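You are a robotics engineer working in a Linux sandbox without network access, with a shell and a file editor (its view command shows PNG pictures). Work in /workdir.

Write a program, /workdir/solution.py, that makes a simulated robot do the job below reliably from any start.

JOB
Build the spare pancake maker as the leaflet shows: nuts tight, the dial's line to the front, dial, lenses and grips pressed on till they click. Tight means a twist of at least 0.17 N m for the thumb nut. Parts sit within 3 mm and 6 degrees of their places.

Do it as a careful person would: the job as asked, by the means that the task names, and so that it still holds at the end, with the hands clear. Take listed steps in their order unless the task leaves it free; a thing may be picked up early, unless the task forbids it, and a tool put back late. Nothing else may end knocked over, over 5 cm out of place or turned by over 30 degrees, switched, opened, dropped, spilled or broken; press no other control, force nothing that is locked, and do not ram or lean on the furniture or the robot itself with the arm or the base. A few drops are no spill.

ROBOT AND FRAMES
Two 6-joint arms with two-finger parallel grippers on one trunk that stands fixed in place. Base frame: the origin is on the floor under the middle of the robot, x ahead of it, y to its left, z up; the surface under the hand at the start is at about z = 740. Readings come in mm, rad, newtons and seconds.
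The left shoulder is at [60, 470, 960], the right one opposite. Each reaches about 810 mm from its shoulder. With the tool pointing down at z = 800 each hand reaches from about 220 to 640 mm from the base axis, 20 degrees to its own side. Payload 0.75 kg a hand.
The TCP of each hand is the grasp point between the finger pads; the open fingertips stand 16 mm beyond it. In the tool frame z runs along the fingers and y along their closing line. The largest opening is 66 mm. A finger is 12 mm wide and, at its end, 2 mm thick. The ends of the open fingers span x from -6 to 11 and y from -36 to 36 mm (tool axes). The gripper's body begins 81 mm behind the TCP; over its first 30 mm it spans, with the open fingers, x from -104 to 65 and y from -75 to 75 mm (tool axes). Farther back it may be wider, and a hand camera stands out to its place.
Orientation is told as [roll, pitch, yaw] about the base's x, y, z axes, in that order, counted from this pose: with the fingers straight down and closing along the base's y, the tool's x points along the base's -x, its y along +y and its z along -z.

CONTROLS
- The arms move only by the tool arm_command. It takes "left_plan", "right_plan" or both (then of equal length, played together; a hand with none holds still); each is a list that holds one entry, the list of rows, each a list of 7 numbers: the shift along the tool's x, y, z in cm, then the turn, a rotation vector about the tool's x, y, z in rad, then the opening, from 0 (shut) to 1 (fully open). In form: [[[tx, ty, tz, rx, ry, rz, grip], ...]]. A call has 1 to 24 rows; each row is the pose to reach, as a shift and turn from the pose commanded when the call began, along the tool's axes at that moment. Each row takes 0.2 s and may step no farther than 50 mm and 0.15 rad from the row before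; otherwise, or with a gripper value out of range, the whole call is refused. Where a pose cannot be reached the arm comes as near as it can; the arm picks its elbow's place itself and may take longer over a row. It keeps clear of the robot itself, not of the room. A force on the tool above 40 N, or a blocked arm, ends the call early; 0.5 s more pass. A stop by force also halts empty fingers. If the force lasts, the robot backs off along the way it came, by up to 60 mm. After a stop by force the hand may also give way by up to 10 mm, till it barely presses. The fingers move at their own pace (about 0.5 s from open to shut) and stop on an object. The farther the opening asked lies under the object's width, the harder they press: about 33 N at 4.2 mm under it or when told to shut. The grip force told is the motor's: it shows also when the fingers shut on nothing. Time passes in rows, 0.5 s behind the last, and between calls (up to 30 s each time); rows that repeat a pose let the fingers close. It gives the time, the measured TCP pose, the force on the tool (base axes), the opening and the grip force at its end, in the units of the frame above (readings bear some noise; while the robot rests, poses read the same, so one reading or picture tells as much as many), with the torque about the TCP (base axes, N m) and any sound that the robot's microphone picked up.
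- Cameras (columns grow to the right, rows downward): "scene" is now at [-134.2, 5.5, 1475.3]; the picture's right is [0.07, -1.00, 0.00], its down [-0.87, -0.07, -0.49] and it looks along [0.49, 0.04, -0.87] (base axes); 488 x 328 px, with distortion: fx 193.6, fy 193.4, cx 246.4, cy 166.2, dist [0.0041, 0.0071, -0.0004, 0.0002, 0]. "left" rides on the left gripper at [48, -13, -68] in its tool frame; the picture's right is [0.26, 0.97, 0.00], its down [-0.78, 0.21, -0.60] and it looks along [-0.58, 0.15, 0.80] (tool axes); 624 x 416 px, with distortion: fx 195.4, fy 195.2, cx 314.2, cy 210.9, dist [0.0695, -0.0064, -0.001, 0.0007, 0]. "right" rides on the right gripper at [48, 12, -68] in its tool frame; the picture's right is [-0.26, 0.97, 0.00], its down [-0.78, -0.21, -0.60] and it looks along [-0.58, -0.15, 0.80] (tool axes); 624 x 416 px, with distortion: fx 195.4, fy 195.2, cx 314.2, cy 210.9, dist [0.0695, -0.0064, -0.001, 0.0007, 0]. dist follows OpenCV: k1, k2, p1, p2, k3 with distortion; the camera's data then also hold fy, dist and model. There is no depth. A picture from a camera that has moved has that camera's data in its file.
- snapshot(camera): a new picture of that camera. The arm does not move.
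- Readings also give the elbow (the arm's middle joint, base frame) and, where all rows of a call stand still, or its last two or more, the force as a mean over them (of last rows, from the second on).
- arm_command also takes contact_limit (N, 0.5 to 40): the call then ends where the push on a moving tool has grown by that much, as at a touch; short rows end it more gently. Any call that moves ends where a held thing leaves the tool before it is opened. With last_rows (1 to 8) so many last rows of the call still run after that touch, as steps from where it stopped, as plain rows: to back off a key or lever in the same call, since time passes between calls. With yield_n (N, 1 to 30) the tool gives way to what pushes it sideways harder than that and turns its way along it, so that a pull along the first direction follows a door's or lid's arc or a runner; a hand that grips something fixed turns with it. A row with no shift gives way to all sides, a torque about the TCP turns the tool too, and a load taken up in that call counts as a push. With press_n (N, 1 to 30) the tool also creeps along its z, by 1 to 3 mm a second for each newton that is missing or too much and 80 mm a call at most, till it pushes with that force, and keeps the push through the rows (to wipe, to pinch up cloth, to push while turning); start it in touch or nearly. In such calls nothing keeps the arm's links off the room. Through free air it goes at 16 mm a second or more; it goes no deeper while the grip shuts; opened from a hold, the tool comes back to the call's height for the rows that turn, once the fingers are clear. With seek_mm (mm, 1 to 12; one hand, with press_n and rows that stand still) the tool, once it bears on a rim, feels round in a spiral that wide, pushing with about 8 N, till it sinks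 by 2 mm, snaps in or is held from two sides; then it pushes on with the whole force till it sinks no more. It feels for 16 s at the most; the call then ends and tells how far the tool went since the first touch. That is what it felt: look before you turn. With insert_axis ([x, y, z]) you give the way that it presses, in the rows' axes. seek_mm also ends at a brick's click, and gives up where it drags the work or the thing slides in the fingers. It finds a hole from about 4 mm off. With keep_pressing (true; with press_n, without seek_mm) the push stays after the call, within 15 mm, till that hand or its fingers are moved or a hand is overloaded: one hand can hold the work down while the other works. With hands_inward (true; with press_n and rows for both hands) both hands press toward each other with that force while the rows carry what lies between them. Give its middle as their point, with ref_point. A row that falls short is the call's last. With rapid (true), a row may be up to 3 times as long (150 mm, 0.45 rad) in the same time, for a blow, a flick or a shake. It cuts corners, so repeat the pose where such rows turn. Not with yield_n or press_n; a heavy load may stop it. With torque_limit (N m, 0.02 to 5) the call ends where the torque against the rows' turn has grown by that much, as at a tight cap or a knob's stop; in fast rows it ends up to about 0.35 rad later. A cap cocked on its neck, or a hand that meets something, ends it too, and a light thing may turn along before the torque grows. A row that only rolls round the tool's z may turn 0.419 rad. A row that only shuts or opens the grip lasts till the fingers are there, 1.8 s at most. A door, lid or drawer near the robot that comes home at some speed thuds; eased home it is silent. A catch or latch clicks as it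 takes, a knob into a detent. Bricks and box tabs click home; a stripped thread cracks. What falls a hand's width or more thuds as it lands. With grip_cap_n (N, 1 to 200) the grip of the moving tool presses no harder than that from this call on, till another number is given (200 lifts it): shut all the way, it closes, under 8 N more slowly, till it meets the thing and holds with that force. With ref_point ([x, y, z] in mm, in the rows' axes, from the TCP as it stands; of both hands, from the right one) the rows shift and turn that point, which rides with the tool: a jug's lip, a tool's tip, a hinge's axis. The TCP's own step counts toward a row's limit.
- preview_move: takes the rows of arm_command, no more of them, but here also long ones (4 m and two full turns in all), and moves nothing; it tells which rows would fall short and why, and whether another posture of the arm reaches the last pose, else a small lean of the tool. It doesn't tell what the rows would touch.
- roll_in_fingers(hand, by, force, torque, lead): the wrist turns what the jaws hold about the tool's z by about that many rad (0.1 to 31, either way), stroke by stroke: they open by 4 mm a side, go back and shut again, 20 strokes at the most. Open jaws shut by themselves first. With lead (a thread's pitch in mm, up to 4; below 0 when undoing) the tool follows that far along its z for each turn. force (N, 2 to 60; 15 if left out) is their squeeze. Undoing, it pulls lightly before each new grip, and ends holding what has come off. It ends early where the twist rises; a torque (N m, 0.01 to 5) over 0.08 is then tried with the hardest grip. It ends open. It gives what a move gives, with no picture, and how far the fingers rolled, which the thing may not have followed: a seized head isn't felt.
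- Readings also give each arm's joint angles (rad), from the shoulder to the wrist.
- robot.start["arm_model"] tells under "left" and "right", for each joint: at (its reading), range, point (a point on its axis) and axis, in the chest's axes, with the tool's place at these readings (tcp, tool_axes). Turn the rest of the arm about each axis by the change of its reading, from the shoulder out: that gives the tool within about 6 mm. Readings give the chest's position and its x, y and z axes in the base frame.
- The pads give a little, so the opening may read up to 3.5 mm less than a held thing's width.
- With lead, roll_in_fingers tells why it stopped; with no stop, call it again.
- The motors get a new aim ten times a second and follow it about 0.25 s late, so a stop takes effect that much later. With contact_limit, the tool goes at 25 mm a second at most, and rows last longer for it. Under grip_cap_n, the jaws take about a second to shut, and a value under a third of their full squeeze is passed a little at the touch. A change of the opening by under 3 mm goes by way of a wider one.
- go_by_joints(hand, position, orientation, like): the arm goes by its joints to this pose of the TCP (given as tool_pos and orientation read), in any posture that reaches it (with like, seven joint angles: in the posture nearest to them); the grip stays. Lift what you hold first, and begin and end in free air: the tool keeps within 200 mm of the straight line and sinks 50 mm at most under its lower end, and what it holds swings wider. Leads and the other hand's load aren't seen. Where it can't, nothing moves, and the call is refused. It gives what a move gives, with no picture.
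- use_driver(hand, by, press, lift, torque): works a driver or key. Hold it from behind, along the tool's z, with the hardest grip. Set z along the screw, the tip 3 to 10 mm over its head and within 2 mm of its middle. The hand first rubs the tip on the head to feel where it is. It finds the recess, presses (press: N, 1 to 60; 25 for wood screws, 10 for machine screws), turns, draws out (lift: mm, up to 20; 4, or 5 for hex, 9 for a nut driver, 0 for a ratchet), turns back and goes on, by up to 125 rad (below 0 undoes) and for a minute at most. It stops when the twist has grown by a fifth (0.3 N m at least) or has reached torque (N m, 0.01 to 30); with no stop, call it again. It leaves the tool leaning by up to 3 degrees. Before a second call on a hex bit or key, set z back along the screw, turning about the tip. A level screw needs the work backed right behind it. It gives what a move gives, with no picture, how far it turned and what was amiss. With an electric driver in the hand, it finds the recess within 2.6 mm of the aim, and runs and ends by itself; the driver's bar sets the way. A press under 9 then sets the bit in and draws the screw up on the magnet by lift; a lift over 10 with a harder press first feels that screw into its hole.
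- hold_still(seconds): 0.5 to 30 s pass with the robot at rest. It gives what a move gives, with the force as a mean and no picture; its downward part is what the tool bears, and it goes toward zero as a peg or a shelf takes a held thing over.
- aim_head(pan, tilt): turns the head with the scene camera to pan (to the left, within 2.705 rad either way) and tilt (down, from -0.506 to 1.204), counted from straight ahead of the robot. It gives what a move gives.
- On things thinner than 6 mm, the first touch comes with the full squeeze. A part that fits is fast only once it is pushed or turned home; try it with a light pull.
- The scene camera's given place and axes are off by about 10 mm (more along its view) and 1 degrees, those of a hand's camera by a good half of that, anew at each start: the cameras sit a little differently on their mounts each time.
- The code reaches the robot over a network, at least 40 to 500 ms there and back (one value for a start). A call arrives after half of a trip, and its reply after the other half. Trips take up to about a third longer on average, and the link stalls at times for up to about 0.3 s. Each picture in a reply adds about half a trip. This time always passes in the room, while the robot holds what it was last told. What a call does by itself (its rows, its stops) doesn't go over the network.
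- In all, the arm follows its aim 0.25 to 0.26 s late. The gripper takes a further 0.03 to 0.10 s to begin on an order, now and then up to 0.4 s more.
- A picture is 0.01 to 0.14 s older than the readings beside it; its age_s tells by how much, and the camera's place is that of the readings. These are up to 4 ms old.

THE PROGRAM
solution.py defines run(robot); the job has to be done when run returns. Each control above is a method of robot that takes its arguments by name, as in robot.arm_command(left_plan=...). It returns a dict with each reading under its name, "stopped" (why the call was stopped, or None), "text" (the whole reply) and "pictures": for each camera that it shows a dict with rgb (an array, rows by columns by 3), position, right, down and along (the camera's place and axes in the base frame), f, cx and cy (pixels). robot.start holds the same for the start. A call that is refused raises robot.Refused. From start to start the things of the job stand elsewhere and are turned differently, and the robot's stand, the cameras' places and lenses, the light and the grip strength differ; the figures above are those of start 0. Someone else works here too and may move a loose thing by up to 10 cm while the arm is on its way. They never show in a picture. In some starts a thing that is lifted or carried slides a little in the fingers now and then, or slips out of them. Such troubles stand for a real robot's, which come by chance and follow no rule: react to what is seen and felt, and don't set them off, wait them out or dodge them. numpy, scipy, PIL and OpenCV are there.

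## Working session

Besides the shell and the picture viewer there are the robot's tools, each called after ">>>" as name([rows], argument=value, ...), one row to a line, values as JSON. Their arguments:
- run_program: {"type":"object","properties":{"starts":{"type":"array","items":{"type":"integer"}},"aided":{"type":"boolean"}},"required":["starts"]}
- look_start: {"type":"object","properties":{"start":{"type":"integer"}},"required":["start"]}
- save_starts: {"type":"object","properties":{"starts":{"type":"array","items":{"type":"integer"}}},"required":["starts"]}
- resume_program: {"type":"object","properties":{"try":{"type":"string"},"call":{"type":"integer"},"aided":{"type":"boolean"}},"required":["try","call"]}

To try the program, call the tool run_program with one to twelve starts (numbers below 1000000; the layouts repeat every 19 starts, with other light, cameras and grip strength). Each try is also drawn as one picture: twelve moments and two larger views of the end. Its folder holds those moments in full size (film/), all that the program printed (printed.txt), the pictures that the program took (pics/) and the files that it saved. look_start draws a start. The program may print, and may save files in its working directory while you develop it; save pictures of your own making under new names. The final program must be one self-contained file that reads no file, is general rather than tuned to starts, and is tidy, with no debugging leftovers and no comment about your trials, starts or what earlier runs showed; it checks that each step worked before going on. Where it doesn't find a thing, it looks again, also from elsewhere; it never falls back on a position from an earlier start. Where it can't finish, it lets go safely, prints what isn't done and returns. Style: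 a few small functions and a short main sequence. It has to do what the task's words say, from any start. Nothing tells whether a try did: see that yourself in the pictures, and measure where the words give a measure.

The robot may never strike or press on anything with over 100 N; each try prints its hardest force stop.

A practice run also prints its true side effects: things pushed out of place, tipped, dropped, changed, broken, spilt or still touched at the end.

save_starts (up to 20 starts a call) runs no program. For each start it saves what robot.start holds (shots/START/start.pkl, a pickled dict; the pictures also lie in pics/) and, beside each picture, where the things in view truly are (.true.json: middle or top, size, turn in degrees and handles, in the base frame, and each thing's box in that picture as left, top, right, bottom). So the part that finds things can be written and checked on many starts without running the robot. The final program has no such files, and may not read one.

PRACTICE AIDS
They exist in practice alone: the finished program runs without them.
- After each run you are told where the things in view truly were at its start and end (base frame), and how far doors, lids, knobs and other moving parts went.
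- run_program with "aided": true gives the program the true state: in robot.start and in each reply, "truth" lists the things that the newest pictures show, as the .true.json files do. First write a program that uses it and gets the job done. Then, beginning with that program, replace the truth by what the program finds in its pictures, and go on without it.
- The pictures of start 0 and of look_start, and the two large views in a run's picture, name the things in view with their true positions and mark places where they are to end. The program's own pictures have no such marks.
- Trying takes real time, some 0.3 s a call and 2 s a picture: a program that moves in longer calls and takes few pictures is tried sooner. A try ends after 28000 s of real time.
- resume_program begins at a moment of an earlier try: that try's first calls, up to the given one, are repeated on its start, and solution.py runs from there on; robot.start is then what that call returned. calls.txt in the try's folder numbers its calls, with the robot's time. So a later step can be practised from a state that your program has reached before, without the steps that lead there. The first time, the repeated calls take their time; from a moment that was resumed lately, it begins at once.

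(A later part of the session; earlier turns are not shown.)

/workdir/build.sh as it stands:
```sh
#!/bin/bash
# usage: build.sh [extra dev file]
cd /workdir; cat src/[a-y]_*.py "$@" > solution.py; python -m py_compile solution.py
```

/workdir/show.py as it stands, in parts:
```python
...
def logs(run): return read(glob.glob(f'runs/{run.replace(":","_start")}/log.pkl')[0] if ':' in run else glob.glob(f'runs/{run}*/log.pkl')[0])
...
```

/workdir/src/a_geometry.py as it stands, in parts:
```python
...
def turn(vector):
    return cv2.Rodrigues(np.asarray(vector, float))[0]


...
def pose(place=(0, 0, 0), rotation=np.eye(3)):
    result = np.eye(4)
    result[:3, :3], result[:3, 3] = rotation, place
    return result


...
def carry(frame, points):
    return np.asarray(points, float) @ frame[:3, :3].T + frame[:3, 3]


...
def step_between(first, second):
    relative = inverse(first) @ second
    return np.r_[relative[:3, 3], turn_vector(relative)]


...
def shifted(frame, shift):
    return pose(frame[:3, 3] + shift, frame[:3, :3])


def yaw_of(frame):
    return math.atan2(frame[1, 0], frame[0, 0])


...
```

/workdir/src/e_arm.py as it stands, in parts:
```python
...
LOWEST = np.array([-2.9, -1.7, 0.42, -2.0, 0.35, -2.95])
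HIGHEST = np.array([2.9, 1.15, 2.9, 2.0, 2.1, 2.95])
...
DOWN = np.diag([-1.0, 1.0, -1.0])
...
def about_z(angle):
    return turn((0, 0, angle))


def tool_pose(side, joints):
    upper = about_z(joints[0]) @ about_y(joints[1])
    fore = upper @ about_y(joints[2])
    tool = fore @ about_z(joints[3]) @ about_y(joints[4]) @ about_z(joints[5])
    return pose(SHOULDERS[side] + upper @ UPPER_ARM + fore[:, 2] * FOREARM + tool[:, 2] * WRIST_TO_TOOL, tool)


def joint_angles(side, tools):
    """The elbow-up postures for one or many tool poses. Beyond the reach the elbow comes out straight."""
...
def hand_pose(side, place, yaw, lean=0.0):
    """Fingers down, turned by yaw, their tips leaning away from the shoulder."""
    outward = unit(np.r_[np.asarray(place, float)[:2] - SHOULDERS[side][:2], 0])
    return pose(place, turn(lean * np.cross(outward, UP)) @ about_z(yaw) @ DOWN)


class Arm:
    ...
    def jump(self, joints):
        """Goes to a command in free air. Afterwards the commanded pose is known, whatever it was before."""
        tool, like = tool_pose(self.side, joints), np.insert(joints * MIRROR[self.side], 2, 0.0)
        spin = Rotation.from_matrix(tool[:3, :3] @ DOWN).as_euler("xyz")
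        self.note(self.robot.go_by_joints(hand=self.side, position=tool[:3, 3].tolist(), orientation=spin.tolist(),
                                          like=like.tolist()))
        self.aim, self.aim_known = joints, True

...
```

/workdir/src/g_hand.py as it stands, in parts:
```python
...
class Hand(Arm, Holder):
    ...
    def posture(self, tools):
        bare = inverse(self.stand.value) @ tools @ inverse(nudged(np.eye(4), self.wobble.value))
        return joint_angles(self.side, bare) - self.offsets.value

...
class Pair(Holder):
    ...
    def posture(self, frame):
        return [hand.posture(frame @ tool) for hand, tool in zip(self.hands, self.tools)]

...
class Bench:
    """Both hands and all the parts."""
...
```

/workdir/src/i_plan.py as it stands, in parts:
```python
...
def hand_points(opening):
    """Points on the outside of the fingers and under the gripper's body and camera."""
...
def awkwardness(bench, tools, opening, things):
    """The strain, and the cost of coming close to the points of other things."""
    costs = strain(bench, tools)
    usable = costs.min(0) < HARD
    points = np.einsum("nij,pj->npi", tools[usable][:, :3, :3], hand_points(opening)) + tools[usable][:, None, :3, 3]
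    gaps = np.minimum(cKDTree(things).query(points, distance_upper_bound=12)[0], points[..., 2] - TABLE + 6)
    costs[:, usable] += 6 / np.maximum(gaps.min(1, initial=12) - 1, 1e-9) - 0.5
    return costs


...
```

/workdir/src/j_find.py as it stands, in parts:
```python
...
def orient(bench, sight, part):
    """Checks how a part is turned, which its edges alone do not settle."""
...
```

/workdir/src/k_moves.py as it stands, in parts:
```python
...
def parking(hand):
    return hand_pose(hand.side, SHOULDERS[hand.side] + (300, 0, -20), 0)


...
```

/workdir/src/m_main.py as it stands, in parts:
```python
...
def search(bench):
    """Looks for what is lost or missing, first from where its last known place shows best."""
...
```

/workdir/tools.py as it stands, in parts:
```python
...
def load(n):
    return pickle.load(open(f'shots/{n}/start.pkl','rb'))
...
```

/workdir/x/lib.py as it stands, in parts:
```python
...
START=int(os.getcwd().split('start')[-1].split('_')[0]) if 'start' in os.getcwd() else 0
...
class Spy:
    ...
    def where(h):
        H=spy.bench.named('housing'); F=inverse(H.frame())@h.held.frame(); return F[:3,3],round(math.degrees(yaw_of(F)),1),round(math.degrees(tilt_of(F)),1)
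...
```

```bash
cd /workdir && cat > nut.sh <<'E'
#!/bin/bash
# nut.sh RUN START : compact screw trace
python - "$1" "$2" <<'P'
import re,sys
out=''
for l in open(f'runs/{sys.argv[1]}_start{sys.argv[2]}/trace.txt'):
    m=re.search(r'roll (\S+) q6=(\S+) twist=(\S+) defl=(\S+) (\S+)',l)
    if m:
        if float(m[1])>0: out+=f" {m[2]}:{m[3]}"+(f"/{m[4]}" if float(m[1])<.1 else '')
        continue
    m=re.search(r'(NUT|FINAL screw) (\w+) (.*) est (.*) housing (.*)',l)
    if m:
        n=re.findall(r'-?\d+\.?\d*',m[3]); h=re.findall(r'-?\d+\.?\d*',m[5]); e=re.findall(r'-?\d+\.?\d*',m[4])
        out+=f"\n{l.split(']')[0].split()[0][1:]} {m[1][:1]}{m[2][:1]} z{n[2] if n else '?'}/{e[2]} a{n[3] if n else '?'} H{h[0]},{h[1]},{h[3] if len(h)>3 else ''}|"
    if out and 'left the tool' in l and '<' in l: out+=' LEFT'
    if out and 'torque grew' in l: out+=' TQ'
    if out and 'TROUBLE' in l: out+=' !!'+l.split('TROUBLE')[1][:30]
    if 'crack' in l: out+=' CRACK'
print(out)
P
E
chmod +x nut.sh; ./nut.sh 024 39; ./nut.sh 024 41; ./nut.sh 024 46
```

```text
716 NF z53./54.6 a83 H315.4,98.4,-163| 0.27:0.11 2.74:0.04
726 NF z52./54.2 a120 H313.9,100.6,-162| 0.24:0.15 2.74:0.12
737 NF z51./53.2 a161 H312.9,101.9,-160| 0.27:0.07 2.74:0.06
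748 NF z50./53. a-154 H311.5,104.1,-159| 0.24:0.11 2.74:0.17
759 NF z49./52.1 a-111 H310.,105.3,-158| 0.26:0.08 2.74:0.15
770 NF z49./51.4 a-66 H308.5,105.5,-157| 0.26:0.12 2.74:0.16
783 NF z48./50. a-23 H307.5,107.,-155| 0.25:0.17 2.74:0.24
793 NF z47./49.9 a22 H306.,108.2,-154| LEFT -0.53:-0.07
804 NF z47./49.8 a20 H299.5,93.5,-153| 0.17:0.04 2.73:0.13
817 NF z47./49.4 a20 H305.,90.3,-158| 0.28:0.08 2.73:0.15 !! the housing is not where it w
847 NF z47./47.4 a21 H319.5,124.,-151| -1.82:0.18 -1.80:0.35/0.22
855 FT z47./47.3 a18 H318.5,124.,-151|
897 NF z53./53.3 a67 H318.5,124.,-151| 0.27:0.10 2.74:0.11
907 NF z52./53.1 a133 H317.,124.7,-152| 0.25:0.10 2.75:0.08
919 NF z51./52.3 a177 H317.,124.7,-152| 0.25:0.13 2.74:0.14
931 NF z50./51.4 a-137 H314.5,125.5,-153| 0.25:0.07 2.74:0.11
942 NF z50./50.5 a-91 H312.,126.2,-154| 0.25:0.10 2.74:0.09
953 NF z49./49.6 a-46 H311.,127.2,-154| 0.24:0.07 2.74:0.12
963 NF z48./48.7 a0 H308.,127.8,-156| -1.83:0.09 -0.91:0.07 0.01:0.14 0.93:0.12 1.86:0.05 2.74:0.12
976 NF z47./48. a46 H305.5,128.5,-157| -1.84:0.14 -0.92:0.14 -0.00:0.24 0.04:0.25/0.12 0.07:0.28/0.14 0.11:0.34/0.17 0.16:0.33/0.11 0.19:0.29/0.15 0.24:0.09/0.05 0.29:0.05/0.02 0.32:0.03/0.10
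995 NF z47./47.8 a-15 H303.,128.3,-158| -1.83:0.03 LEFT -0.91:-0.06 -0.87:0.08/0.06 -0.84:0.10/0.15 -0.80:0.10/0.11 -0.76:0.11/0.12 -0.71:0.07/0.05 -0.68:0.12/0.10 -0.64:-0.01/0.10 -0.59:0.03/0.06
1015 NF z47./48.1 a-15 H294.9,130.6,-162| LEFT -1.86:0.08 -1.84:0.11/0.15 -1.79:0.04/0.03 -1.74:0.04/0.03 -1.71:0.04/0.05 -1.67:0.00/0.03 -1.62:0.05/0.03 -1.59:0.06/0.06 -1.55:0.09/0.11
1033 NF z47./47.9 a-15 H294.9,131.6,-162| -1.80:0.03 TQ -1.26:-0.12 LEFT !! an arm halted: stopped in row
1055 NF z47./47.7 a-16 H294.9,132.6,-162| -1.82:0.15 -0.90:0.31 LEFT !! an arm halted: stopped in row
1076 NF z47./47.6 a-10 H294.4,133.4,-163| TQ -2.31:-0.05 -2.29:0.15/0.20 -2.25:0.13/0.19 -2.21:0.23/0.21 -2.18:0.35/0.33
1088 FT z47./47.6 a-25 H294.4,133.4,-163| !! an arm halted: out of reach [

663 NF z53./53. a67 H341.4,89.4,-163| 0.25:0.13 2.75:0.07
673 NF z52./52.3 a121 H339.4,91.7,-161| 0.25:0.13 2.74:0.14
684 NF z51./51.6 a165 H338.9,92.9,-160| 0.27:0.14 2.74:0.06
695 NF z50./52.2 a-150 H337.5,95.1,-159| 0.24:0.14 2.74:0.10
705 NF z50./51.3 a-108 H336.,96.3,-158| 0.26:0.04 2.74:0.14
715 NF z49./49.8 a-64 H335.,97.8,-156| 0.26:0.07 2.74:0.09
726 NF z48./49.2 a-20 H333.5,99.,-155| -1.83:0.08 -0.91:0.14 0.01:0.07 0.93:0.14 1.85:0.18 2.74:0.13
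742 NF z47./48.3 a24 H332.,100.2,-154| TQ -2.16:-0.15 -2.16:0.33/0.34 -2.12:0.33/0.40 -2.07:0.34/0.27
753 FT z47./48.2 a-4 H332.,100.2,-154|
790 NF z53./53.1 a-24 H331.,100.2,-154| 0.25:0.16 2.74:0.08
801 NF z53./53.1 a24 H331.,100.2,-154| 0.25:0.07 2.74:0.07
812 NF z53./52.7 a85 H331.,100.2,-154| 0.26:0.16 2.74:0.14
822 NF z52./51.8 a130 H327.5,97.,-155| 0.26:0.11 2.74:0.14
833 NF z51./51. a176 H325.,93.8,-156| 0.26:0.06 2.74:0.18
846 NF z50./49.9 a-137 H322.5,91.5,-157| 0.26:0.07 2.74:0.15
857 NF z49./49.7 a-91 H318.,87.3,-158| 0.26:0.17 2.74:0.07
869 NF z49./49.1 a-45 H316.5,86.1,-159| -1.82:0.09 -0.90:0.11 0.01:0.19 0.94:0.11 1.86:0.16 2.75:0.09
885 NF z48./48.4 a0 H313.5,84.1,-159| -1.82:0.16 -0.90:0.13 0.02:0.14 0.94:0.06 1.86:0.10 2.74:0.13
898 NF z47./47.5 a69 H311.9,80.9,-160| -1.84:0.17 -0.92:0.25 LEFT -0.87:0.01/0.00 !! an arm halted: stopped in row
921 NF z47./46.2 a67 H310.5,70.5,-157| TQ -2.28:-0.14 -2.26:0.28/0.25 -2.22:0.32/0.23 -2.17:0.34/0.20 -2.14:0.48/0.25
933 FT z47./46.4 a60 H310.5,70.5,-157|

642 NF z53./52.4 a-12 H333.9,68.8,-7| 0.27:0.17 2.74:0.16
652 NF z52./51.8 a26 H332.3,66.8,-6| 0.26:0.11 2.74:0.12
662 NF z51./50.6 a70 H329.8,65.9,-5| 0.26:0.10 2.74:0.16
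672 NF z50./49.8 a115 H328.8,63.9,-5| 0.25:0.17 2.75:0.17
682 NF z49./49. a159 H326.2,61.9,-4| -1.83:0.17 -0.90:0.15 0.02:0.12 0.93:0.11 1.85:0.13 2.75:0.13
698 NF z48./48.5 a-157 H325.7,61.,-3| -1.83:0.09 -0.91:0.12 0.01:0.14 0.93:0.09 1.85:0.12 2.74:0.15
711 NF z48./47.5 a-113 H324.1,58.,-2| -1.83:0.16 -0.90:0.13 0.02:0.12 0.94:0.08 1.86:0.14 2.74:0.12
725 NF z47./46.7 a-27 H321.6,55.,-1| TQ -2.58:-0.08 -2.56:0.26/0.23 -2.52:0.29/0.20 -2.48:0.32/0.23 -2.45:0.39/0.33
737 FT z47./46.7 a-36 H321.6,55.,-1|
774 NF z53./52.9 a37 H321.6,55.,-1| 0.25:0.18 2.74:0.10
784 NF z52./51.9 a91 H321.,57.,0| 0.26:0.15 2.75:0.13
795 NF z51./51. a135 H319.4,59.,1| 0.25:0.18 2.75:0.09
805 NF z50./50.1 a179 H319.9,60.,2| 0.25:0.15 2.74:0.17
818 NF z49./49.1 a-137 H318.3,62.,3| -1.83:0.14 -0.91:0.07 0.01:0.12 0.93:0.11 1.85:0.14 2.75:0.09
834 NF z49./48.1 a-95 H316.2,63.9,5| -1.83:0.12 -0.91:0.15 0.01:0.17 0.93:0.18 1.85:0.14 2.74:0.16
848 NF z48./47.2 a-50 H314.7,65.8,6| -1.81:0.11 -0.90:0.14 0.02:0.15 0.94:0.19 1.86:0.16 2.74:0.14
861 NF z47./46.6 a22 H313.1,66.8,7| -1.83:0.08 -0.91:0.08 LEFT -0.90:-0.05 -0.88:0.03/0.17 -0.84:0.12/0.20 -0.80:0.10/0.20 -0.77:0.09/0.27 -0.72:0.06/0.19 -0.69:0.15/0.25 -0.64:0.09/0.15 -0.60:0.05/0.18
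882 NF z47./46.9 a21 H304.9,68.4,11| -1.89:0.04 -0.97:0.12 LEFT -0.05:0.06 -0.01:0.01/0.03 0.02:0.08/0.09 0.07:0.08/0.07 0.11:0.07/0.07 0.15:0.10/0.08 0.19:0.06/0.06 0.23:0.10/0.04 0.27:0.05/0.04
903 NF z47./46.7 a21 H312.3,77.3,12| TQ -2.31:-0.12 -2.30:0.29/0.30 -2.27:0.38/0.35
913 FT z47./46.9 a18 H312.3,77.3,12|
```

```bash
cd /workdir && export OMP_NUM_THREADS=1 && cat > t46.py <<'E'
from show import *
L=logs('024:39')
M=[e for e in L if e['tag']=='move' and e['h']=='right']
for n in (401,433,1162):
    e=[m for m in M if m['n']<n][-1]; T=tool_pose('right',e['aim']); print(n,e['n'],np.round(e['aim'],2),T[:3,3],'x',np.round(T[:3,0],2),'z',np.round(T[:3,2],2))
    P=carry(T,[(x,y,-95) for x in (-104,65) for y in (-75,75)]); print(P)
t=[e for e in L if e['tag']=='pic'][-1]['truth']
print([x for x in t if 'nut' in x['name']][:1])
E
python t46.py; ls runs/024_start39 | grep -v ck; tail -5 runs/024_start41/printed.txt; python - <<'E'
import pickle
s=pickle.load(open('/workdir/shots/0/start.pkl','rb')); print(s.keys()); print(s['arm_model'].keys())
E
```

```text
401 400 [ 1.26  0.79  1.31 -0.38  0.98 -1.56] [282.42  18.57 791.08] x [ 0.94 -0.11  0.32] z [ 0.33 -0.01 -0.95]
[[161.91 105.31 849.54]
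 [145.65 -43.73 844.73]
 [320.62  86.22 904.39]
 [304.36 -62.81 899.57]]
433 432 [ 1.26  0.79  1.3  -0.39  0.98 -1.56] [282.16  20.05 790.36] x [ 0.94 -0.11  0.33] z [ 0.33 -0.   -0.94]
[[161.48 106.77 848.52]
 [145.21 -42.26 843.54]
 [320.01  87.62 903.84]
 [303.74 -61.42 898.86]]
1162 1161 [ 1.37  0.84  0.93 -0.06  1.24 -2.26] [186.48 100.46 859.41] x [0.87 0.48 0.13] z [ 0.08  0.12 -0.99]
[[ 51.64 104.5  944.67]
 [124.89 -26.02 934.75]
 [198.46 185.21 966.88]
 [271.71  54.69 956.96]]
[{'name': 'thumb nut', 'centre': [345.0, 229.0, 794.0], 'size': [24.0, 24.0, 15.0], 'yaw': -145.0, 'tilt': 0, 'foot_top_z': [787.0, 802.0]}]
calls.txt
film
film.png
log.pkl
pics
printed.txt
solution.py
trace.txt
Setback: the cover is not where it was
Setback: the shield does not go in
Setback: an arm halted: stopped in row 3 (right hand): the held thing left the tool; the commanded pose is now the measured one
The pancake maker is built.
dict_keys(['stopped', 'text', 't', 'left_tool_pos', 'left_orientation', 'left_ft_force', 'left_wrist_torque', 'left_opening', 'left_grip_force', 'left_joint angles', 'left_elbow', 'right_tool_pos', 'right_orientation', 'right_ft_force', 'right_wrist_torque', 'right_opening', 'right_grip_force', 'right_joint angles', 'right_elbow', 'chest position', 'chest axes', 'head pan, tilt', 'pictures', 'arm_model'])
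dict_keys(['left', 'right'])
```

```bash
cd /workdir && cat > x/e10.py <<'E'
import pickle
def run(robot):
    b=Bench(robot); out=[]
    for h in b.hands: h.jump(h.posture(parking(h)))
    h=b.hands[1]
    for yaw in np.radians(range(-180,180,45)):
        q=joint_angles('right',hand_pose('right',(380,-150,950),yaw))
        if abs(q[5])>2.6: continue
        h.jump(q)
        for y in (-350,-250,-150,-75,0,75):
            for z in (770,860):
                T=[hand_pose('right',(x,y,z),yaw,0.15) for x in np.arange(320,85,-10)]
                rows=[[*(step_between(tool_pose('right',h.aim),t)/(10,10,10,1,1,1)).tolist(),1.0] for t in T]
                try: r=robot.preview_move(right_plan=[rows])['text']
                except robot.Refused as e: r='REF '+str(e)
                out.append((yaw,y,z,T,r))
    pickle.dump(out,open('pv.pkl','wb'))
E
./build.sh x/e10.py
```

```text
(no output)
```

>>> run_program(starts=[39], aided=true)

```text
start 39: the program ran to its end; ended at 30 s after 93 calls; force stops 0; side effects: none; picture: runs/025_start39/film.png
truly, at the start (base frame, mm): pancake maker housing middle [513.0, 12.0, 769.0], turned -89.0 degrees; thermostat middle [275.0, -62.0, 760.0], turned -15.0 degrees; heat fuse middle [292.0, 205.0, 748.0], turned 67.0 degrees; control cover middle [387.0, 212.0, 758.0], turned -107.0 degrees; heat shield middle [546.0, 227.0, 752.0], turned -94.0 degrees; insulator middle [618.0, -175.0, 753.0], turned -34.0 degrees; insulator middle [366.0, -171.0, 753.0], turned 159.0 degrees; insulator middle [513.0, -178.0, 753.0], turned 34.0 degrees; heating element middle [455.0, 425.0, 764.0], turned -79.0 degrees; hot plate middle [476.0, -331.0, 755.0], turned 175.0 degrees; heat dial middle [414.0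, 311.0, 748.0], turned -57.0 degrees; red lens middle [316.0, 146.0, 748.0], turned -79.0 degrees; green lens middle [311.0, 97.0, 748.0], turned -75.0 degrees; thumb nut middle [348.0, -9.0, 747.0], turned -95.0 degrees; handle grip middle [429.0, -121.0, 757.0], turned 33.0 degrees; thumb nut middle [326.0, -60.0, 747.0], turned -75.0 degrees
truly, at the end (base frame, mm): pancake maker housing middle [513.0, 12.0, 769.0], turned -89.0 degrees; thermostat middle [275.0, -62.0, 760.0], turned -15.0 degrees; heat fuse middle [292.0, 205.0, 748.0], turned 67.0 degrees; control cover middle [387.0, 212.0, 758.0], turned -107.0 degrees; heat shield middle [546.0, 227.0, 752.0], turned -94.0 degrees; insulator middle [366.0, -171.0, 753.0], turned 159.0 degrees; insulator middle [513.0, -178.0, 753.0], turned 34.0 degrees; heating element middle [455.0, 425.0, 764.0], turned -79.0 degrees; hot plate middle [476.0, -331.0, 755.0], turned 175.0 degrees; heat dial middle [414.0, 311.0, 748.0], turned -57.0 degrees; red lens middle [316.0, 146.0, 748.0], turned -79.0 degrees; green lens middle [311.0, 97.0, 748.0], turned -75.0 degrees; thumb nut middle [348.0, -9.0, 747.0], turned -95.0 degrees; handle grip middle [429.0, -121.0, 757.0], turned 33.0 degrees; thumb nut middle [326.0, -60.0, 747.0], turned -75.0 degrees; handle grip middle [311.0, -186.0, 757.0], turned -93.0 degrees
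```

```bash
cd /workdir && cat > t47.py <<'E'
from dev import *
import re
O=pickle.load(open('runs/025_start39/pv.pkl','rb'))
print(O[8][4][:900])
tab={}
for yaw,y,z,T,r in O:
    m=[int(k) for k,why in re.findall(r'row (\d+): ([^;]*)',r) if 'body' in why]
    tab.setdefault((z,y),[]).append(f'{round(math.degrees(yaw))}:{330-10*min(m) if m else "--"}')
for k in sorted(tab): print(k,*tab[k])
E
python t47.py
```

```text
right hand would fall short: row 13, 14, 15, 16, 17, 18, 19, 20, 21, 22, 23, 24 (row 13: the arm would meet the robot's body; short by 9.0 mm and 0.0 rad; no clear posture reaches the last pose from here)
(770, -350) -180:240 -90:250 -45:240 0:240 45:240 90:250 135:240
(770, -250) -180:200 -90:250 -45:240 0:230 45:240 90:250 135:240
(770, -150) -180:200 -90:250 -45:240 0:200 45:240 90:250 135:240
(770, -75) -180:200 -90:250 -45:240 0:200 45:230 90:250 135:240
(770, 0) -180:200 -90:250 -45:240 0:200 45:230 90:250 135:240
(770, 75) -180:200 -90:230 -45:240 0:200 45:230 90:230 135:240
(860, -350) -180:170 -90:150 -45:170 0:170 45:120 90:150 135:170
(860, -250) -180:-- -90:-- -45:-- 0:-- 45:-- 90:-- 135:--
(860, -150) -180:-- -90:-- -45:-- 0:-- 45:-- 90:-- 135:--
(860, -75) -180:-- -90:-- -45:-- 0:-- 45:-- 90:-- 135:--
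(860, 0) -180:-- -90:-- -45:-- 0:-- 45:-- 90:-- 135:--
(860, 75) -180:-- -90:-- -45:-- 0:-- 45:-- 90:-- 135:--
```

```bash
cd /workdir && cat > x/e10.py <<'E'
import pickle
def run(robot):
    b=Bench(robot); out=[]; rng=np.random.default_rng(1)
    for h in b.hands: h.jump(h.posture(parking(h)))
    h=b.hands[1]
    for q6 in np.linspace(-2.4,2.4,9):
        q=joint_angles('right',hand_pose('right',(380,-150,950),0)); q[5]=q6
        h.jump(q); yaw0=yaw_of(tool_pose('right',q))+math.pi
        n=0
        while n<45:
            y,z=rng.uniform(-300,170),rng.uniform(750,880); R=turn((*rng.uniform(-.5,.5,2),0))@about_z(yaw0+rng.uniform(-.3,.3))@DOWN
            T=np.array([pose((x,y,z),R) for x in np.arange(360,125,-10)]); J=joint_angles('right',T)
            if (J<LOWEST).any() or (J>HIGHEST).any() or np.abs(np.diff(J[:,5])).max()>1: continue
            n+=1; op=rng.choice([0.3,1.0])
            rows=[[*(step_between(tool_pose('right',h.aim),t)/(10,10,10,1,1,1)).tolist(),float(op)] for t in T]
            try: r=robot.preview_move(right_plan=[rows])['text']
            except robot.Refused as e: r='REF '+str(e)
            out.append((op,y,z,T,r))
    pickle.dump(out,open('pv.pkl','wb'))
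E
./build.sh x/e10.py
```

```text
(no output)
```

>>> run_program(starts=[39], aided=true)

```text
start 39: the program ran to its end; ended at 75 s after 416 calls; force stops 0; side effects: none; picture: runs/026_start39/film.png
truly, at the start (base frame, mm): pancake maker housing middle [513.0, 12.0, 769.0], turned -89.0 degrees; thermostat middle [275.0, -62.0, 760.0], turned -15.0 degrees; heat fuse middle [292.0, 205.0, 748.0], turned 67.0 degrees; control cover middle [387.0, 212.0, 758.0], turned -107.0 degrees; heat shield middle [546.0, 227.0, 752.0], turned -94.0 degrees; insulator middle [618.0, -175.0, 753.0], turned -34.0 degrees; insulator middle [366.0, -171.0, 753.0], turned 159.0 degrees; insulator middle [513.0, -178.0, 753.0], turned 34.0 degrees; heating element middle [455.0, 425.0, 764.0], turned -79.0 degrees; hot plate middle [476.0, -331.0, 755.0], turned 175.0 degrees; heat dial middle [414.0, 311.0, 748.0], turned -57.0 degrees; red lens middle [316.0, 146.0, 748.0], turned -79.0 degrees; green lens middle [311.0, 97.0, 748.0], turned -75.0 degrees; thumb nut middle [348.0, -9.0, 747.0], turned -95.0 degrees; handle grip middle [429.0, -121.0, 757.0], turned 33.0 degrees; thumb nut middle [326.0, -60.0, 747.0], turned -75.0 degrees
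truly, at the end (base frame, mm): pancake maker housing middle [513.0, 12.0, 769.0], turned -89.0 degrees; thermostat middle [275.0, -62.0, 760.0], turned -15.0 degrees; heat fuse middle [292.0, 205.0, 748.0], turned 67.0 degrees; control cover middle [387.0, 212.0, 758.0], turned -107.0 degrees; heat shield middle [546.0, 227.0, 752.0], turned -94.0 degrees; insulator middle [618.0, -175.0, 753.0], turned -34.0 degrees; insulator middle [366.0, -171.0, 753.0], turned 159.0 degrees; insulator middle [513.0, -178.0, 753.0], turned 34.0 degrees; heating element middle [455.0, 425.0, 764.0], turned -79.0 degrees; hot plate middle [476.0, -331.0, 755.0], turned 175.0 degrees; heat dial middle [414.0, 311.0, 748.0], turned -57.0 degrees; red lens middle [316.0, 146.0, 748.0], turned -79.0 degrees; green lens middle [311.0, 97.0, 748.0], turned -75.0 degrees; thumb nut middle [348.0, -9.0, 747.0], turned -95.0 degrees; handle grip middle [429.0, -121.0, 757.0], turned 33.0 degrees; thumb nut middle [326.0, -60.0, 747.0], turned -75.0 degrees
```

```bash
cd /workdir && cat > t47.py <<'E'
from dev import *
import re
from scipy.optimize import differential_evolution
O=pickle.load(open('runs/026_start39/pv.pkl','rb'))
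print(Counter(re.sub(r'[\d\.,]+ ?','',r)[:110] for *_,r in O).most_common(5))
P,Y,OP=[],[],[]
for op,y,z,T,r in O:
    m=re.search(r'row (\d+): ([^;]*)',r); k=int(m[1])-1 if m else 24
    for i in range(max(k-6,0),min(k+1,24)):
        if i==k and 'body' not in m[2]: continue
        P.append(T[i]); Y.append(i==k); OP.append(op)
P=np.array(P); Y=np.array(Y); print(len(Y),Y.sum())
pickle.dump((P,Y,OP),open('v/body.pkl','wb'))
def gap(p):
    x0,z0,xa,xb,w,d=p
    pts=np.array([(x,y,-z) for x in (xa,xb) for y in np.linspace(-w,w,3) for z in (d,d+50)]+[(0,0,0),(0,0,-40)])
    W=np.einsum('nij,pj->npi',P[:,:3,:3],pts)+P[:,None,:3,3]
    return np.maximum(W[...,0]-x0,W[...,2]-z0).min(1)
def loss(p):
    g=gap(p); return np.log1p(np.exp(np.where(Y,g,-g)/3))@np.where(Y,4,1)
r=differential_evolution(loss,[(100,220),(780,1000),(-130,0),(0,100),(20,130),(40,130)],seed=0,maxiter=60,popsize=12); g=gap(r.x)
print(r.x.round(),r.fun,np.percentile(g[Y],[0,10,50,90,100]).round(),np.percentile(g[~Y],[0,2,10,50]).round())
E
OMP_NUM_THREADS=1 python t47.py
```

```text
[("right hand would fall short: row (row : the arm would meet the robot's body; short by mm and rad; no clear pos", 340), ('every row is in reach', 62), ('right hand would fall short: row (row : joint at its end (is at the shoulder); short by mm and rad; no clear p', 3)]
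2750 340
[210. 856.  -6.   6.  35.  45.] 1609.706604801053 [-30. -20.  -8.   4.  62.] [-20. -10.  -1.  17.]
```

```bash
cd /workdir && cat > t48.py <<'E'
from dev import *
import re
from scipy.optimize import differential_evolution
O=pickle.load(open('runs/026_start39/pv.pkl','rb'))
B=[]
for op,y,z,T,r in O:
    m=re.search(r'row (\d+): ([^;]*); short by ([\d\.]+)',r)
    if m and 'body' in m[2] and int(m[1])>1 and float(m[3])<11: B.append(shifted(T[int(m[1])-1],(float(m[3]),0,0)))
B=np.array(B); print(len(B),np.percentile(B[:,0,3],[0,10,50,90,100]))
for b in B[np.argsort(-B[:,0,3])][:14]: print(b[:3,3].round(),'x',b[:3,0].round(2),'y',b[:3,1].round(2),'z',b[:3,2].round(2))
import matplotlib; matplotlib.use('Agg'); import matplotlib.pyplot as plt
f,a=plt.subplots(1,3,figsize=(14,4.5))
a[0].scatter(B[:,0,3],B[:,2,3],c=B[:,0,2]); a[1].scatter(B[:,0,2],B[:,0,3],c=B[:,2,3]); W=B[:,:3,3]-100*B[:,:3,2]; a[2].scatter(np.arctan2(B[:,1,0],B[:,0,0]),W[:,0],c=W[:,2]); plt.savefig('v/a.png')
E
OMP_NUM_THREADS=1 python t48.py
```

```text
259 [145.  194.8 218.  255.  317. ]
[317. -65. 760.] x [ 0.94 -0.17  0.28] y [-0.17 -0.98 -0.04] z [ 0.28 -0.01 -0.96]
[ 304. -217.  759.] x [ 0.57 -0.59  0.57] y [-0.72 -0.7  -0.01] z [ 0.41 -0.4  -0.82]
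[ 289. -291.  785.] x [-0.37 -0.92 -0.07] y [-0.81  0.36 -0.46] z [ 0.46 -0.11 -0.88]
[ 288. -137.  765.] x [ 0.03 -0.96  0.29] y [-0.91 -0.15 -0.4 ] z [ 0.42 -0.25 -0.87]
[ 286. -251.  758.] x [-0.26 -0.96  0.08] y [-0.88  0.21 -0.43] z [ 0.4  -0.18 -0.9 ]
[278. -50. 758.] x [ 0.25 -0.97 -0.04] y [-0.94 -0.23 -0.26] z [ 0.25  0.1  -0.96]
[277. -64. 755.] x [ 0.94 -0.31  0.11] y [-0.33 -0.87  0.37] z [-0.02 -0.39 -0.92]
[277.  -7. 769.] x [-0.15 -0.93 -0.34] y [-0.95  0.23 -0.21] z [ 0.27  0.29 -0.92]
[ 274. -230.  777.] x [-0.48 -0.86 -0.17] y [-0.81  0.51 -0.28] z [ 0.33  0.   -0.94]
[ 274. -147.  773.] x [-0.25  0.82 -0.52] y [0.94 0.34 0.09] z [ 0.25 -0.46 -0.85]
[ 274. -296.  817.] x [-0.1  -0.93  0.35] y [-0.88 -0.08 -0.47] z [ 0.46 -0.35 -0.81]
[270.   3. 751.] x [-0.4   0.92  0.06] y [0.9  0.38 0.23] z [ 0.19  0.14 -0.97]
[269. -90. 806.] x [-0.31 -0.92  0.22] y [-0.87  0.19 -0.45] z [ 0.38 -0.33 -0.86]
[268. -74. 759.] x [-0.78  0.5  -0.39] y [0.45 0.87 0.2 ] z [ 0.44 -0.02 -0.9 ]Traceback (most recent call last):
  File "/workdir/t48.py", line 11, in <module>
    import matplotlib; matplotlib.use('Agg'); import matplotlib.pyplot as plt
    ^^^^^^^^^^^^^^^^^
ModuleNotFoundError: No module named 'matplotlib'
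```

```bash
cd /workdir && cat > t48.py <<'E'
from dev import *
import re
O=pickle.load(open('runs/026_start39/pv.pkl','rb'))
B=[]
for op,y,z,T,r in O:
    m=re.search(r'row (\d+): ([^;]*); short by ([\d\.]+)',r)
    if m and 'body' in m[2] and int(m[1])>1 and float(m[3])<11: B.append(shifted(T[int(m[1])-1],(float(m[3]),0,0)))
B=np.array(B)
for op in (20,66):
  W=np.einsum('nij,pj->npi',B[:,:3,:3],hand_points(op))+B[:,None,:3,3]
  for x0 in (180,190,200):
    for z0 in (820,840,860):
        g=np.maximum(W[...,0]-x0,W[...,2]-z0).min(1); print(op,x0,z0,np.percentile(g,[0,5,50,95,100]).round())
E
OMP_NUM_THREADS=1 python t48.py
```

```text
20 180 820 [-28.  -6.  15.  25.  28.]
20 180 840 [-35. -19.   6.  20.  28.]
20 180 860 [-51. -32.  -4.  18.  20.]
20 190 820 [-32. -11.   9.  20.  28.]
20 190 840 [-42. -21.  -0.  11.  18.]
20 190 860 [-51. -36.  -9.   9.  18.]
20 200 820 [-42. -17.   2.  18.  28.]
20 200 840 [-48. -26.  -5.   5.   8.]
20 200 860 [-55. -39. -14.  -0.   8.]
66 180 820 [-28.  -6.   4.  13.  17.]
66 180 840 [-35. -19.  -1.   4.   9.]
66 180 860 [-51. -32.  -7.   1.   9.]
66 190 820 [-32. -12.  -1.  13.  17.]
66 190 840 [-42. -21.  -8.  -3.   1.]
66 190 860 [-51. -36. -14.  -8.  -1.]
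66 200 820 [-42. -21.  -7.  12.  17.]
66 200 840 [-48. -26. -16.  -7.  -3.]
66 200 860 [-55. -39. -21. -16. -11.]
```

```bash
cd /workdir
awk '/step 12 nut/{c++} c>=2' runs/024_start41/trace.txt | grep -E "settle|see (housing|plate|nut)" | sed -n '8,32p' | cut -c1-150
```

```text
[662 p145 1400s] see housing ok q=0.65 n=128 chi=4 [ 2.2 -5.3 -0.1] [-0. -0.1 -0.7]
[662 p145 1400s] see plate NO q=0.59 n=100 chi=32 [-0.6 1.1 -1.1] [-0.4 -0.4 0.1]
[662 p145 1400s] see nut ok q=0.88 n=80 chi=2 [-0.3 0.2 -0.3] [ 0.2 0. -0. ]
[663 p145 1402s] settle 1 [0.6 5. 0.9] -> [-1. 0. 0.4] [ 0.2 0. -0.2] bias [ 0.2 -5.2 6.7 -1. 0.1 0.7]
[672 p146 1422s] see housing NO q=0.43 n=99 chi=2 [ 0.5 -1.9 -0.1] [-0. -0. 1.8]
[672 p146 1422s] see plate ok q=0.65 n=96 chi=4 [-0.9 -0.9 0.2] [ 0.1 -0. 2.5]
[672 p146 1422s] see nut ok q=0.80 n=80 chi=1 [-0.2 0.1 -0.6] [ 0.1 0.2 -0. ]
[673 p146 1426s] settle 1 [ 1.5 2. -0. ] -> [-0.6 0.2 -0.4] [ 0.2 0. -0.1] bias [-0.3 -5.1 6.9 -1. 0.3 0.4]
[682 p147 1445s] see housing ok q=0.57 n=111 chi=4 [ 2.2 -3.3 -0.5] [ 0. -0. 0.1]
[682 p147 1445s] see plate NO q=0.60 n=105 chi=27 [-0.8 0.9 -1.1] [-0.3 -0.3 0.2]
[682 p147 1445s] see nut ok q=0.80 n=80 chi=3 [-0.2 0.2 -0.9] [-0. -0.1 0. ]
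[684 p147 1450s] settle 2 [ 2.2 2.2 -1.1] -> [ 0.6 -0.5 0.1] [ 0.1 -0.4 0. ] bias [-0.9 -5.4 6.8 -0.2 0.9 -0.4]
[693 p148 1468s] see housing ok q=0.52 n=69 chi=3 [ 0.5 -1.4 0. ] [-0. 0. 1.9]
[693 p148 1468s] see plate ok q=0.63 n=103 chi=22 [-0.4 0.4 -0.9] [-0.3 -0.2 -0.1]
[693 p148 1468s] see nut ok q=0.81 n=80 chi=1 [-0. -0.1 -0.2] [ 0.2 0.1 -0. ]
[695 p148 1473s] settle 2 [1.6 1.3 0.2] -> [-0.4 0.1 -0.2] [-0.5 0.1 0.2] bias [-0.9 -5.9 8.2 -0.3 1.2 -1.4]
[704 p149 1492s] see housing ok q=0.71 n=38 chi=2 [ 0.3 -2.2 0. ] [-0. 0. 1.]
[704 p149 1492s] see plate ok q=0.65 n=107 chi=9 [-0.2 0.1 -0.2] [-0.1 -0.2 -0.1]
[704 p149 1492s] see nut ok q=0.76 n=80 chi=2 [ 0.1 0. -1. ] [0. 0.1 0. ]
[705 p149 1496s] settle 1 [ 3.7 0.8 -0.5] -> [-0.2 -0.4 0.1] [-0.1 0.2 -0.1] bias [-0.9 -5.9 7.8 -0.8 1.7 -0.7]
[714 p150 1515s] see housing NO q=0.39 n=48 chi=3 [ 0.6 -1.5 0. ] [-0. 0. 2.1]
[714 p150 1515s] see plate ok q=0.65 n=94 chi=4 [ 0.9 -1.8 0.4] [ 0.1 -0.1 1.9]
[714 p150 1515s] see nut ok q=0.76 n=80 chi=3 [-0.1 0.2 -1.5] [ 0.1 0. -0.2]
[715 p150 1518s] settle 1 [ 2.3 1.8 -0.7] -> [ 0.3 -0.3 -0.4] [-0. -0.1 -0.1] bias [-1. -5.6 7.8 -0.5 1.4 -0.8]
[724 p151 1538s] see housing NO q=0.48 n=113 chi=4 [ 1.3 -3.6 -0.2] [ 0. -0. 0.7]
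```

```bash
cd /workdir && for s in 39 41 42 43 46 47 49 52 53 54; do echo "-- $s"; grep -E -A1 "TROUBLE" runs/024_start$s/trace.txt | grep -vE "^--|truth \[\]" | sed -E 's/an arm halted: stopped in row [0-9]+ //; s/; the commanded pose is now the measured one//; s/.work., .advance., //; s/\[[0-9]+ (p[0-9]+) [0-9]+s\] !!!! TROUBLE/\1/' | grep -vE "lens is not where|force on the tool|out of reach|element|screw_down" | cut -c1-170; done; for s in 41 53 43; do grep -B4 -E "TROUBLE.*left the tool" runs/024_start$s/trace.txt | grep -E "opening|in hand| at " | cut -c1-120; done
```

```text
-- 39
-- 41
p25 the cover is not where it was ['fit_part', 'pick', 'grasp', 'reach_round', 'track']
p68 the shield does not go in ['fit_part', 'lower']
-- 42
p19 the thermostat is not where it was ['fit_part', 'pick', 'grasp', 'reach_round', 'track']
-- 43
p26 (left hand): the held thing left the tool ['fit_part', 'pick', 'rise', 'move', 'play']
p48 the dial has been moved ['fit_part', 'pick', 'grasp', 'reach_round']
-- 46
-- 47
-- 49
p166 the nut does not go in ['fit_part', 'lower']
p184 the nut does not go in ['fit_part', 'lower']
p200 the nut does not sit right ['fit_part']
p217 the nut is not where it was ['work', 'free_hands', 'put_down', 'track']
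[947 p217 1750s] truth [('thumb nut', [485.0, 304.0, 750.0], 47)]
-- 52
-- 53
p110 (right hand): the held thing left the tool ['fit_part', 'pick', 'rise', 'move', 'play']
-- 54
p67 the housing is not where it was ['fit_part', 'lower', 'check_view', 'track']
p75 the housing is not where it was ['fit_part', 'lower', 'check_view', 'track']
p157 the plate does not sit right ['fit_part']
[655 p159 1342s] truth [('hot plate', [412.0, 159.0, 807.0], 6)]
[488 p110 991s] opening 11.2
[87 p26 218s] opening 53.1
```

```bash
cd /workdir && f=runs/024_start41/trace.txt; grep -E "left the tool" runs/024_start{41,46,47,53,42,52,54,49}/trace.txt | grep -v TROUBLE | cut -c1-120; echo; awk '/step 6 shield/{c=1} /step 7 ins/{c=0} c' $f | grep -E "==|TAP| at |in hand|opening|FINAL|TROUB" | cut -c1-130 | head -32; echo; for s in 41 42; do grep -B4 -A12 -m1 TROUBLE runs/024_start$s/trace.txt | grep -E "==|see (cover|thermo)|found" | cut -c1-130; done
```

```text
runs/024_start41/trace.txt:[903 p171 1926s] < arm_command ['stopped in row 3 (right hand): the held thing left the tool;
runs/024_start46/trace.txt:[865 p179 1588s] < arm_command ['stopped in row 1 (left hand): the held thing left the tool; 
runs/024_start46/trace.txt:[886 p180 1624s] < arm_command ['stopped in row 7 (left hand): the held thing left the tool; 
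runs/024_start53/trace.txt:[489 p110 994s] < arm_command ['stopped in row 8 (right hand): the held thing left the tool; 
runs/024_start53/trace.txt:[680 p142 1362s] < arm_command ['stopped in row 3 (left hand): the held thing left the tool; 

[195 p52 438s] == fit_part ('shield', 'left', 2.9, ([584.2, 317.2, 740.2]), '->', ([ 0., 0., 10.]), 'lean', 7)
[202 p54 453s] opening 24.8
[204 p55 455s] in hand [-0.5 -0.8 0.7 -0.2 -0. -0.1] 24.8
[207 p56 464s] at [-0.1 0.1 48.3] 119.2 1.5 truth (([ 0.1, 0. , 47. ]), 116, 1)
[210 p57 469s] at [ 0.1 -1. 33.7] 119.8 0.8 truth (([ 0.1, -1. , 32. ]), 117, 1)
[213 p57 476s] TAP [-1.4 1.3 -2.2]
[214 p57 478s] TAP [-1.5 1.8 -2.1]
[216 p58 480s] at [-0.7 0.7 34.1] 119.8 0.1 truth (([-0.8, 1. , 33. ]), 117, 0)
[219 p58 487s] TAP [-1.6 2.3 -2.1]
[220 p58 489s] TAP [-1.7 2.3 -2.2]
[223 p59 492s] at [-0.2 -0.7 33.3] 119.9 0.6 truth (([ 0.1, 0. , 32. ]), 117, 1)
[226 p59 499s] TAP [-0.7 0.9 -1.8]
[227 p59 501s] TAP [-0.5 0.7 -1.6]
[231 p60 506s] at [ 0.6 -0.1 34.2] 120.1 0.9 truth (([ 1.1, -0. , 32. ]), 117, 1)
[234 p60 513s] TAP [-0.7 0.2 -2.2]
[235 p60 515s] TAP [-1.4 0.8 -2. ]
[239 p61 521s] at [-0.2 -1.1 33.6] 120.3 0.8 truth (([ 0.1, -1. , 32. ]), 117, 1)
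[242 p61 528s] TAP [-0.2 0.6 -2.2]
[243 p61 530s] TAP [-0.7 1.2 -2.3]
[246 p62 534s] at [ 1. -0.2 32.6] 119.8 0.1 truth (([ 1.1, -0. , 32. ]), 117, 0)
[249 p62 541s] TAP [ 0.2 -0.9 -2.1]
[250 p62 543s] TAP [-0.9 0.2 -1.8]
[253 p63 546s] at [-0.2 -0.1 33.1] 120.1 0.7 truth (([ 0.1, 0. , 32. ]), 117, 1)
[255 p63 552s] TAP [ 0.4 -0.3 -2. ]
[256 p63 554s] TAP [-0.9 0. -1.4]
[259 p64 557s] at [ 0.1 0.8 33.9] 120.0 1.1 truth (([ 0.2, 1. , 31. ]), 117, 1)
[262 p64 564s] TAP [ 0.3 -0.3 -1.6]
[263 p64 566s] TAP [-0.9 0.6 -1.7]
[267 p65 572s] at [ 0.7 -0.2 33.9] 120.1 1.0 truth (([ 1.1, -0. , 32. ]), 117, 1)
[270 p65 578s] TAP [-0.8 0.9 -2.3]
[271 p65 581s] TAP [-0.7 0.6 -1.9]
[276 p66 588s] at [-0.6 0.7 33.7] 120.1 0.7 truth (([ 0.2, 1. , 31. ]), 117, 1)

[86 p25 223s] see cover NO q=0.02 n=396 chi=8 [ 2.5 -6.5 0.1] [-0.1 -0.1 -0.1]
[86 p25 223s] see cover NO q=0.06 n=382 chi=17 [12.2 -4.3 -1.4] [ 0. -0.3 -0.1]
[86 p25 223s] see cover NO q=0.12 n=415 chi=15 [-20.1 -16.6 0.4] [-0.1 0.1 0.7]
[89 p26 233s] see cover ok q=0.82 n=443 chi=0 [-0.1 -1.4 -0.1] [ 0. -0. -0.7]
[89 p26 233s] found cover [313.7 440.5 740. ] -106
[89 p26 233s] == fit_part ('cover', 'left', 3.1, ([313.7, 440.5, 740. ]), '->', ([ 0., -126., 10.]), 'lean', 0)
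[59 p19 176s] see thermostat NO q=0.03 n=145 chi=1 [ 0.2 2.8 -0. ] [0.1 0. 0. ]
[59 p19 176s] see thermostat NO q=0.04 n=146 chi=2 [ 0.2 4.2 -0. ] [0.1 0. 0. ]
[59 p19 176s] see thermostat NO q=0.03 n=146 chi=1 [ 0.1 5.9 -0. ] [0. 0. 0.1]
[61 p20 181s] see cover ok q=0.89 n=427 chi=0 [0. 1. 0.1] [ 0. -0. -0.]
[61 p20 181s] see thermostat NO q=0.07 n=192 chi=2 [ 2. -2.7 0. ] [ 0. -0. 7.1]
[61 p20 181s] see thermostat NO q=0.05 n=189 chi=4 [-4.4 8.2 0. ] [-0. -0. -0.8]
[64 p21 190s] see cover ok q=0.87 n=469 chi=1 [ 0.3 -0.2 0.3] [-0. -0. 0.1]
```

```bash
cd /workdir && for s in 43 53; do grep -A25 -m1 "TROUBLE.*left the tool" runs/024_start$s/trace.txt | grep -E "==|found|see (cover|grip|plate|nut|insul)|TROUB" | cut -c1-150; done;  grep -B12 -m1 "TROUBLE.*left the tool" runs/024_start53/trace.txt | grep -E "==|opening" | cut -c1-200; cat runs/024_start53/printed.txt;  grep -E "in hand" runs/024_start*/trace.txt | python -c "
import sys,re,numpy as np
for l in sys.stdin:
    v=np.array([float(x) for x in re.search(r'in hand \[(.*?)\]',l)[1].split()])
    if np.abs(v[:3]).max()>2.2 or np.abs(v[3:]).max()>3: print(l.strip()[14:100])
"
```

```text
[88 p26 220s] !!!! TROUBLE an arm halted: stopped in row 7 (left hand): the held thing left the tool; the commanded pose is now the measured one ['wor
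[96 p28 239s] see cover ok q=0.75 n=454 chi=0 [ 0.8 0.7 -0.3] [0. 0.1 3.4]
[96 p28 239s] found cover [349. 395.4 740. ] 123
[96 p28 239s] == fit_part ('cover', 'left', 2.7, ([349. , 395.4, 740. ]), '->', ([ 0., -126., 10.]), 'lean', 0)
[99 p29 252s] see cover ok q=0.82 n=395 chi=5 [ 3.6 0.9 -0.3] [-0. 0.2 -0.2]
[102 p30 257s] see cover ok q=0.81 n=408 chi=1 [ 0.6 0.4 -0.6] [ 0. 0.1 -0.1]
[108 p31 268s] see cover ok q=0.82 n=383 chi=0 [-0.3 0.3 -0.3] [0.1 0.2 0.3]
[112 p32 283s] see cover ok q=0.81 n=384 chi=0 [-0.2 -0.1 0.2] [-0. -0. -0.]
[489 p110 994s] !!!! TROUBLE an arm halted: stopped in row 8 (right hand): the held thing left the tool; the commanded pose is now the measured one ['
[496 p112 1003s] see plate ok q=0.55 n=205 chi=20 [ 1.1 -3.2 -1.2] [-2.6 0.3 1.4]
[496 p112 1003s] see plate NO q=0.21 n=451 chi=4 [ 0.6 -0.4 -1.2] [ 0. -0.2 0. ]
[503 p114 1014s] see plate ok q=0.72 n=213 chi=1 [-1.9 -0.5 0.1] [-0. 0. 0.1]
[503 p114 1014s] see plate ok q=0.75 n=427 chi=2 [-0.1 -1.8 0.1] [-0.1 -0. -0.2]
[503 p114 1014s] == fit_part ('plate', 'left', 3.2, ([ 473.1, -100.7, 740. ]), '->', ([ 0., 0., 42.]), 'lean', 7) ('plate', 'right', 5.1, ([ 473.1, -1
[507 p115 1026s] see plate ok q=0.74 n=226 chi=0 [ 0.1 -0.3 0. ] [-0. 0. 0.]
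[510 p116 1030s] see plate ok q=0.72 n=245 chi=1 [ 0.2 -0.3 -0.2] [-0. 0. 0.1]
[519 p117 1048s] see plate ok q=0.75 n=497 chi=1 [0.2 0.4 0.5] [-0. -0. -0.1]
[523 p118 1054s] see plate ok q=0.75 n=483 chi=0 [-0.1 0.2 -0.3] [-0. 0.1 0. ]
[476 p108 969s] opening 11.2
[488 p110 991s] opening 11.2
Setback: an arm halted: stopped in row 8 (right hand): the held thing left the tool; the commanded pose is now the measured one
Setback: an arm halted: stopped in row 3 (left hand): the held thing left the tool; the commanded pose is now the measured one
The pancake maker is built.
41/trace.txt:[950 p178 2019s] in hand [-0.4 0.1 -4.8 0. -0.4 0.1] 24.2
43/trace.txt:[501 p119 1122s] in hand [-0.2 2.6 1.1 0.6 0. 0.3] 7.8
53/trace.txt:[406 p95 819s] in hand [ 0. 1.5 -0.6 0. 0.2 -3.1] 7.3
```

```bash
cd /workdir && export OMP_NUM_THREADS=1 && grep -E "p5[3-8] .*see shield" runs/024_start41/trace.txt | cut -c1-120; SZ=320,240 S=2 N=2 python show.py 024:41 53 55 56 57; for s in 39 41 43 46 47 49 53 54; do awk '/step 6 shield/{c=1} /step 7 ins/{c=0} c' runs/024_start$s/trace.txt | grep -E " at " | tail -1 | cut -d']' -f2- ; awk '/step 6 shield/{c=1} /step 7 ins/{c=0} c' runs/024_start$s/trace.txt | grep -c TAP; done
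```

```text
[197 p53 443s] see shield ok q=0.91 n=455 chi=3 [-4.2 0.1 -0.2] [0.1 0.2 0. ]
[200 p54 448s] see shield ok q=0.81 n=394 chi=4 [ 0.9 -1.7 0.3] [-0.1 -0.1 -0. ]
[204 p55 455s] see shield ok q=0.78 n=304 chi=0 [ 0.1 -0.1 0.3] [ 0. 0. -0.]
[207 p56 464s] see shield ok q=0.69 n=304 chi=10 [ 0.2 0.1 -2.9] [-0.5 0.7 -0.8]
[210 p57 469s] see shield ok q=0.70 n=306 chi=3 [-0.1 -0.1 -0.3] [ 0.5 -0.5 -0.1]
[216 p58 480s] see shield ok q=0.72 n=307 chi=1 [-0.1 -0.1 0. ] [-0.2 0.3 -0.1]
 at [-0.1 1.4 33.6] 119.7 0.7 truth (([-0.2, 0.8, 32. ]), 0, 1)
5
 at [-0.8 0.2 34.3] 120.0 0.1 truth (([-0.9, 0.1, 33. ]), 120, 0)
27
 at [-0.4 0.5 33.3] 120.0 0.1 truth (([-0.7, 0.7, 32. ]), 0, 0)
3
 at [-1.4 0.2 33.4] 120.3 0.2 truth (([-1.6, -0.3, 32. ]), 0, 0)
1
 at [ 0.4 -0.3 33.8] 119.8 0.3 truth (([ 0.2, -0.6, 33. ]), 119, 0)
3
 at [ 0. -0.6 34.4] 119.9 0.0 truth (([-0.2, -2.2, 34. ]), 0, 0)
1
 at [-0.9 0.5 34.3] -119.9 0.2 truth (([-0.7, -0.2, 33. ]), 120, 0)
2
 at [ 0.2 0.7 33.8] -0.1 0.0 truth (([-0.1, -0.2, 33. ]), -120, 0)
1
```

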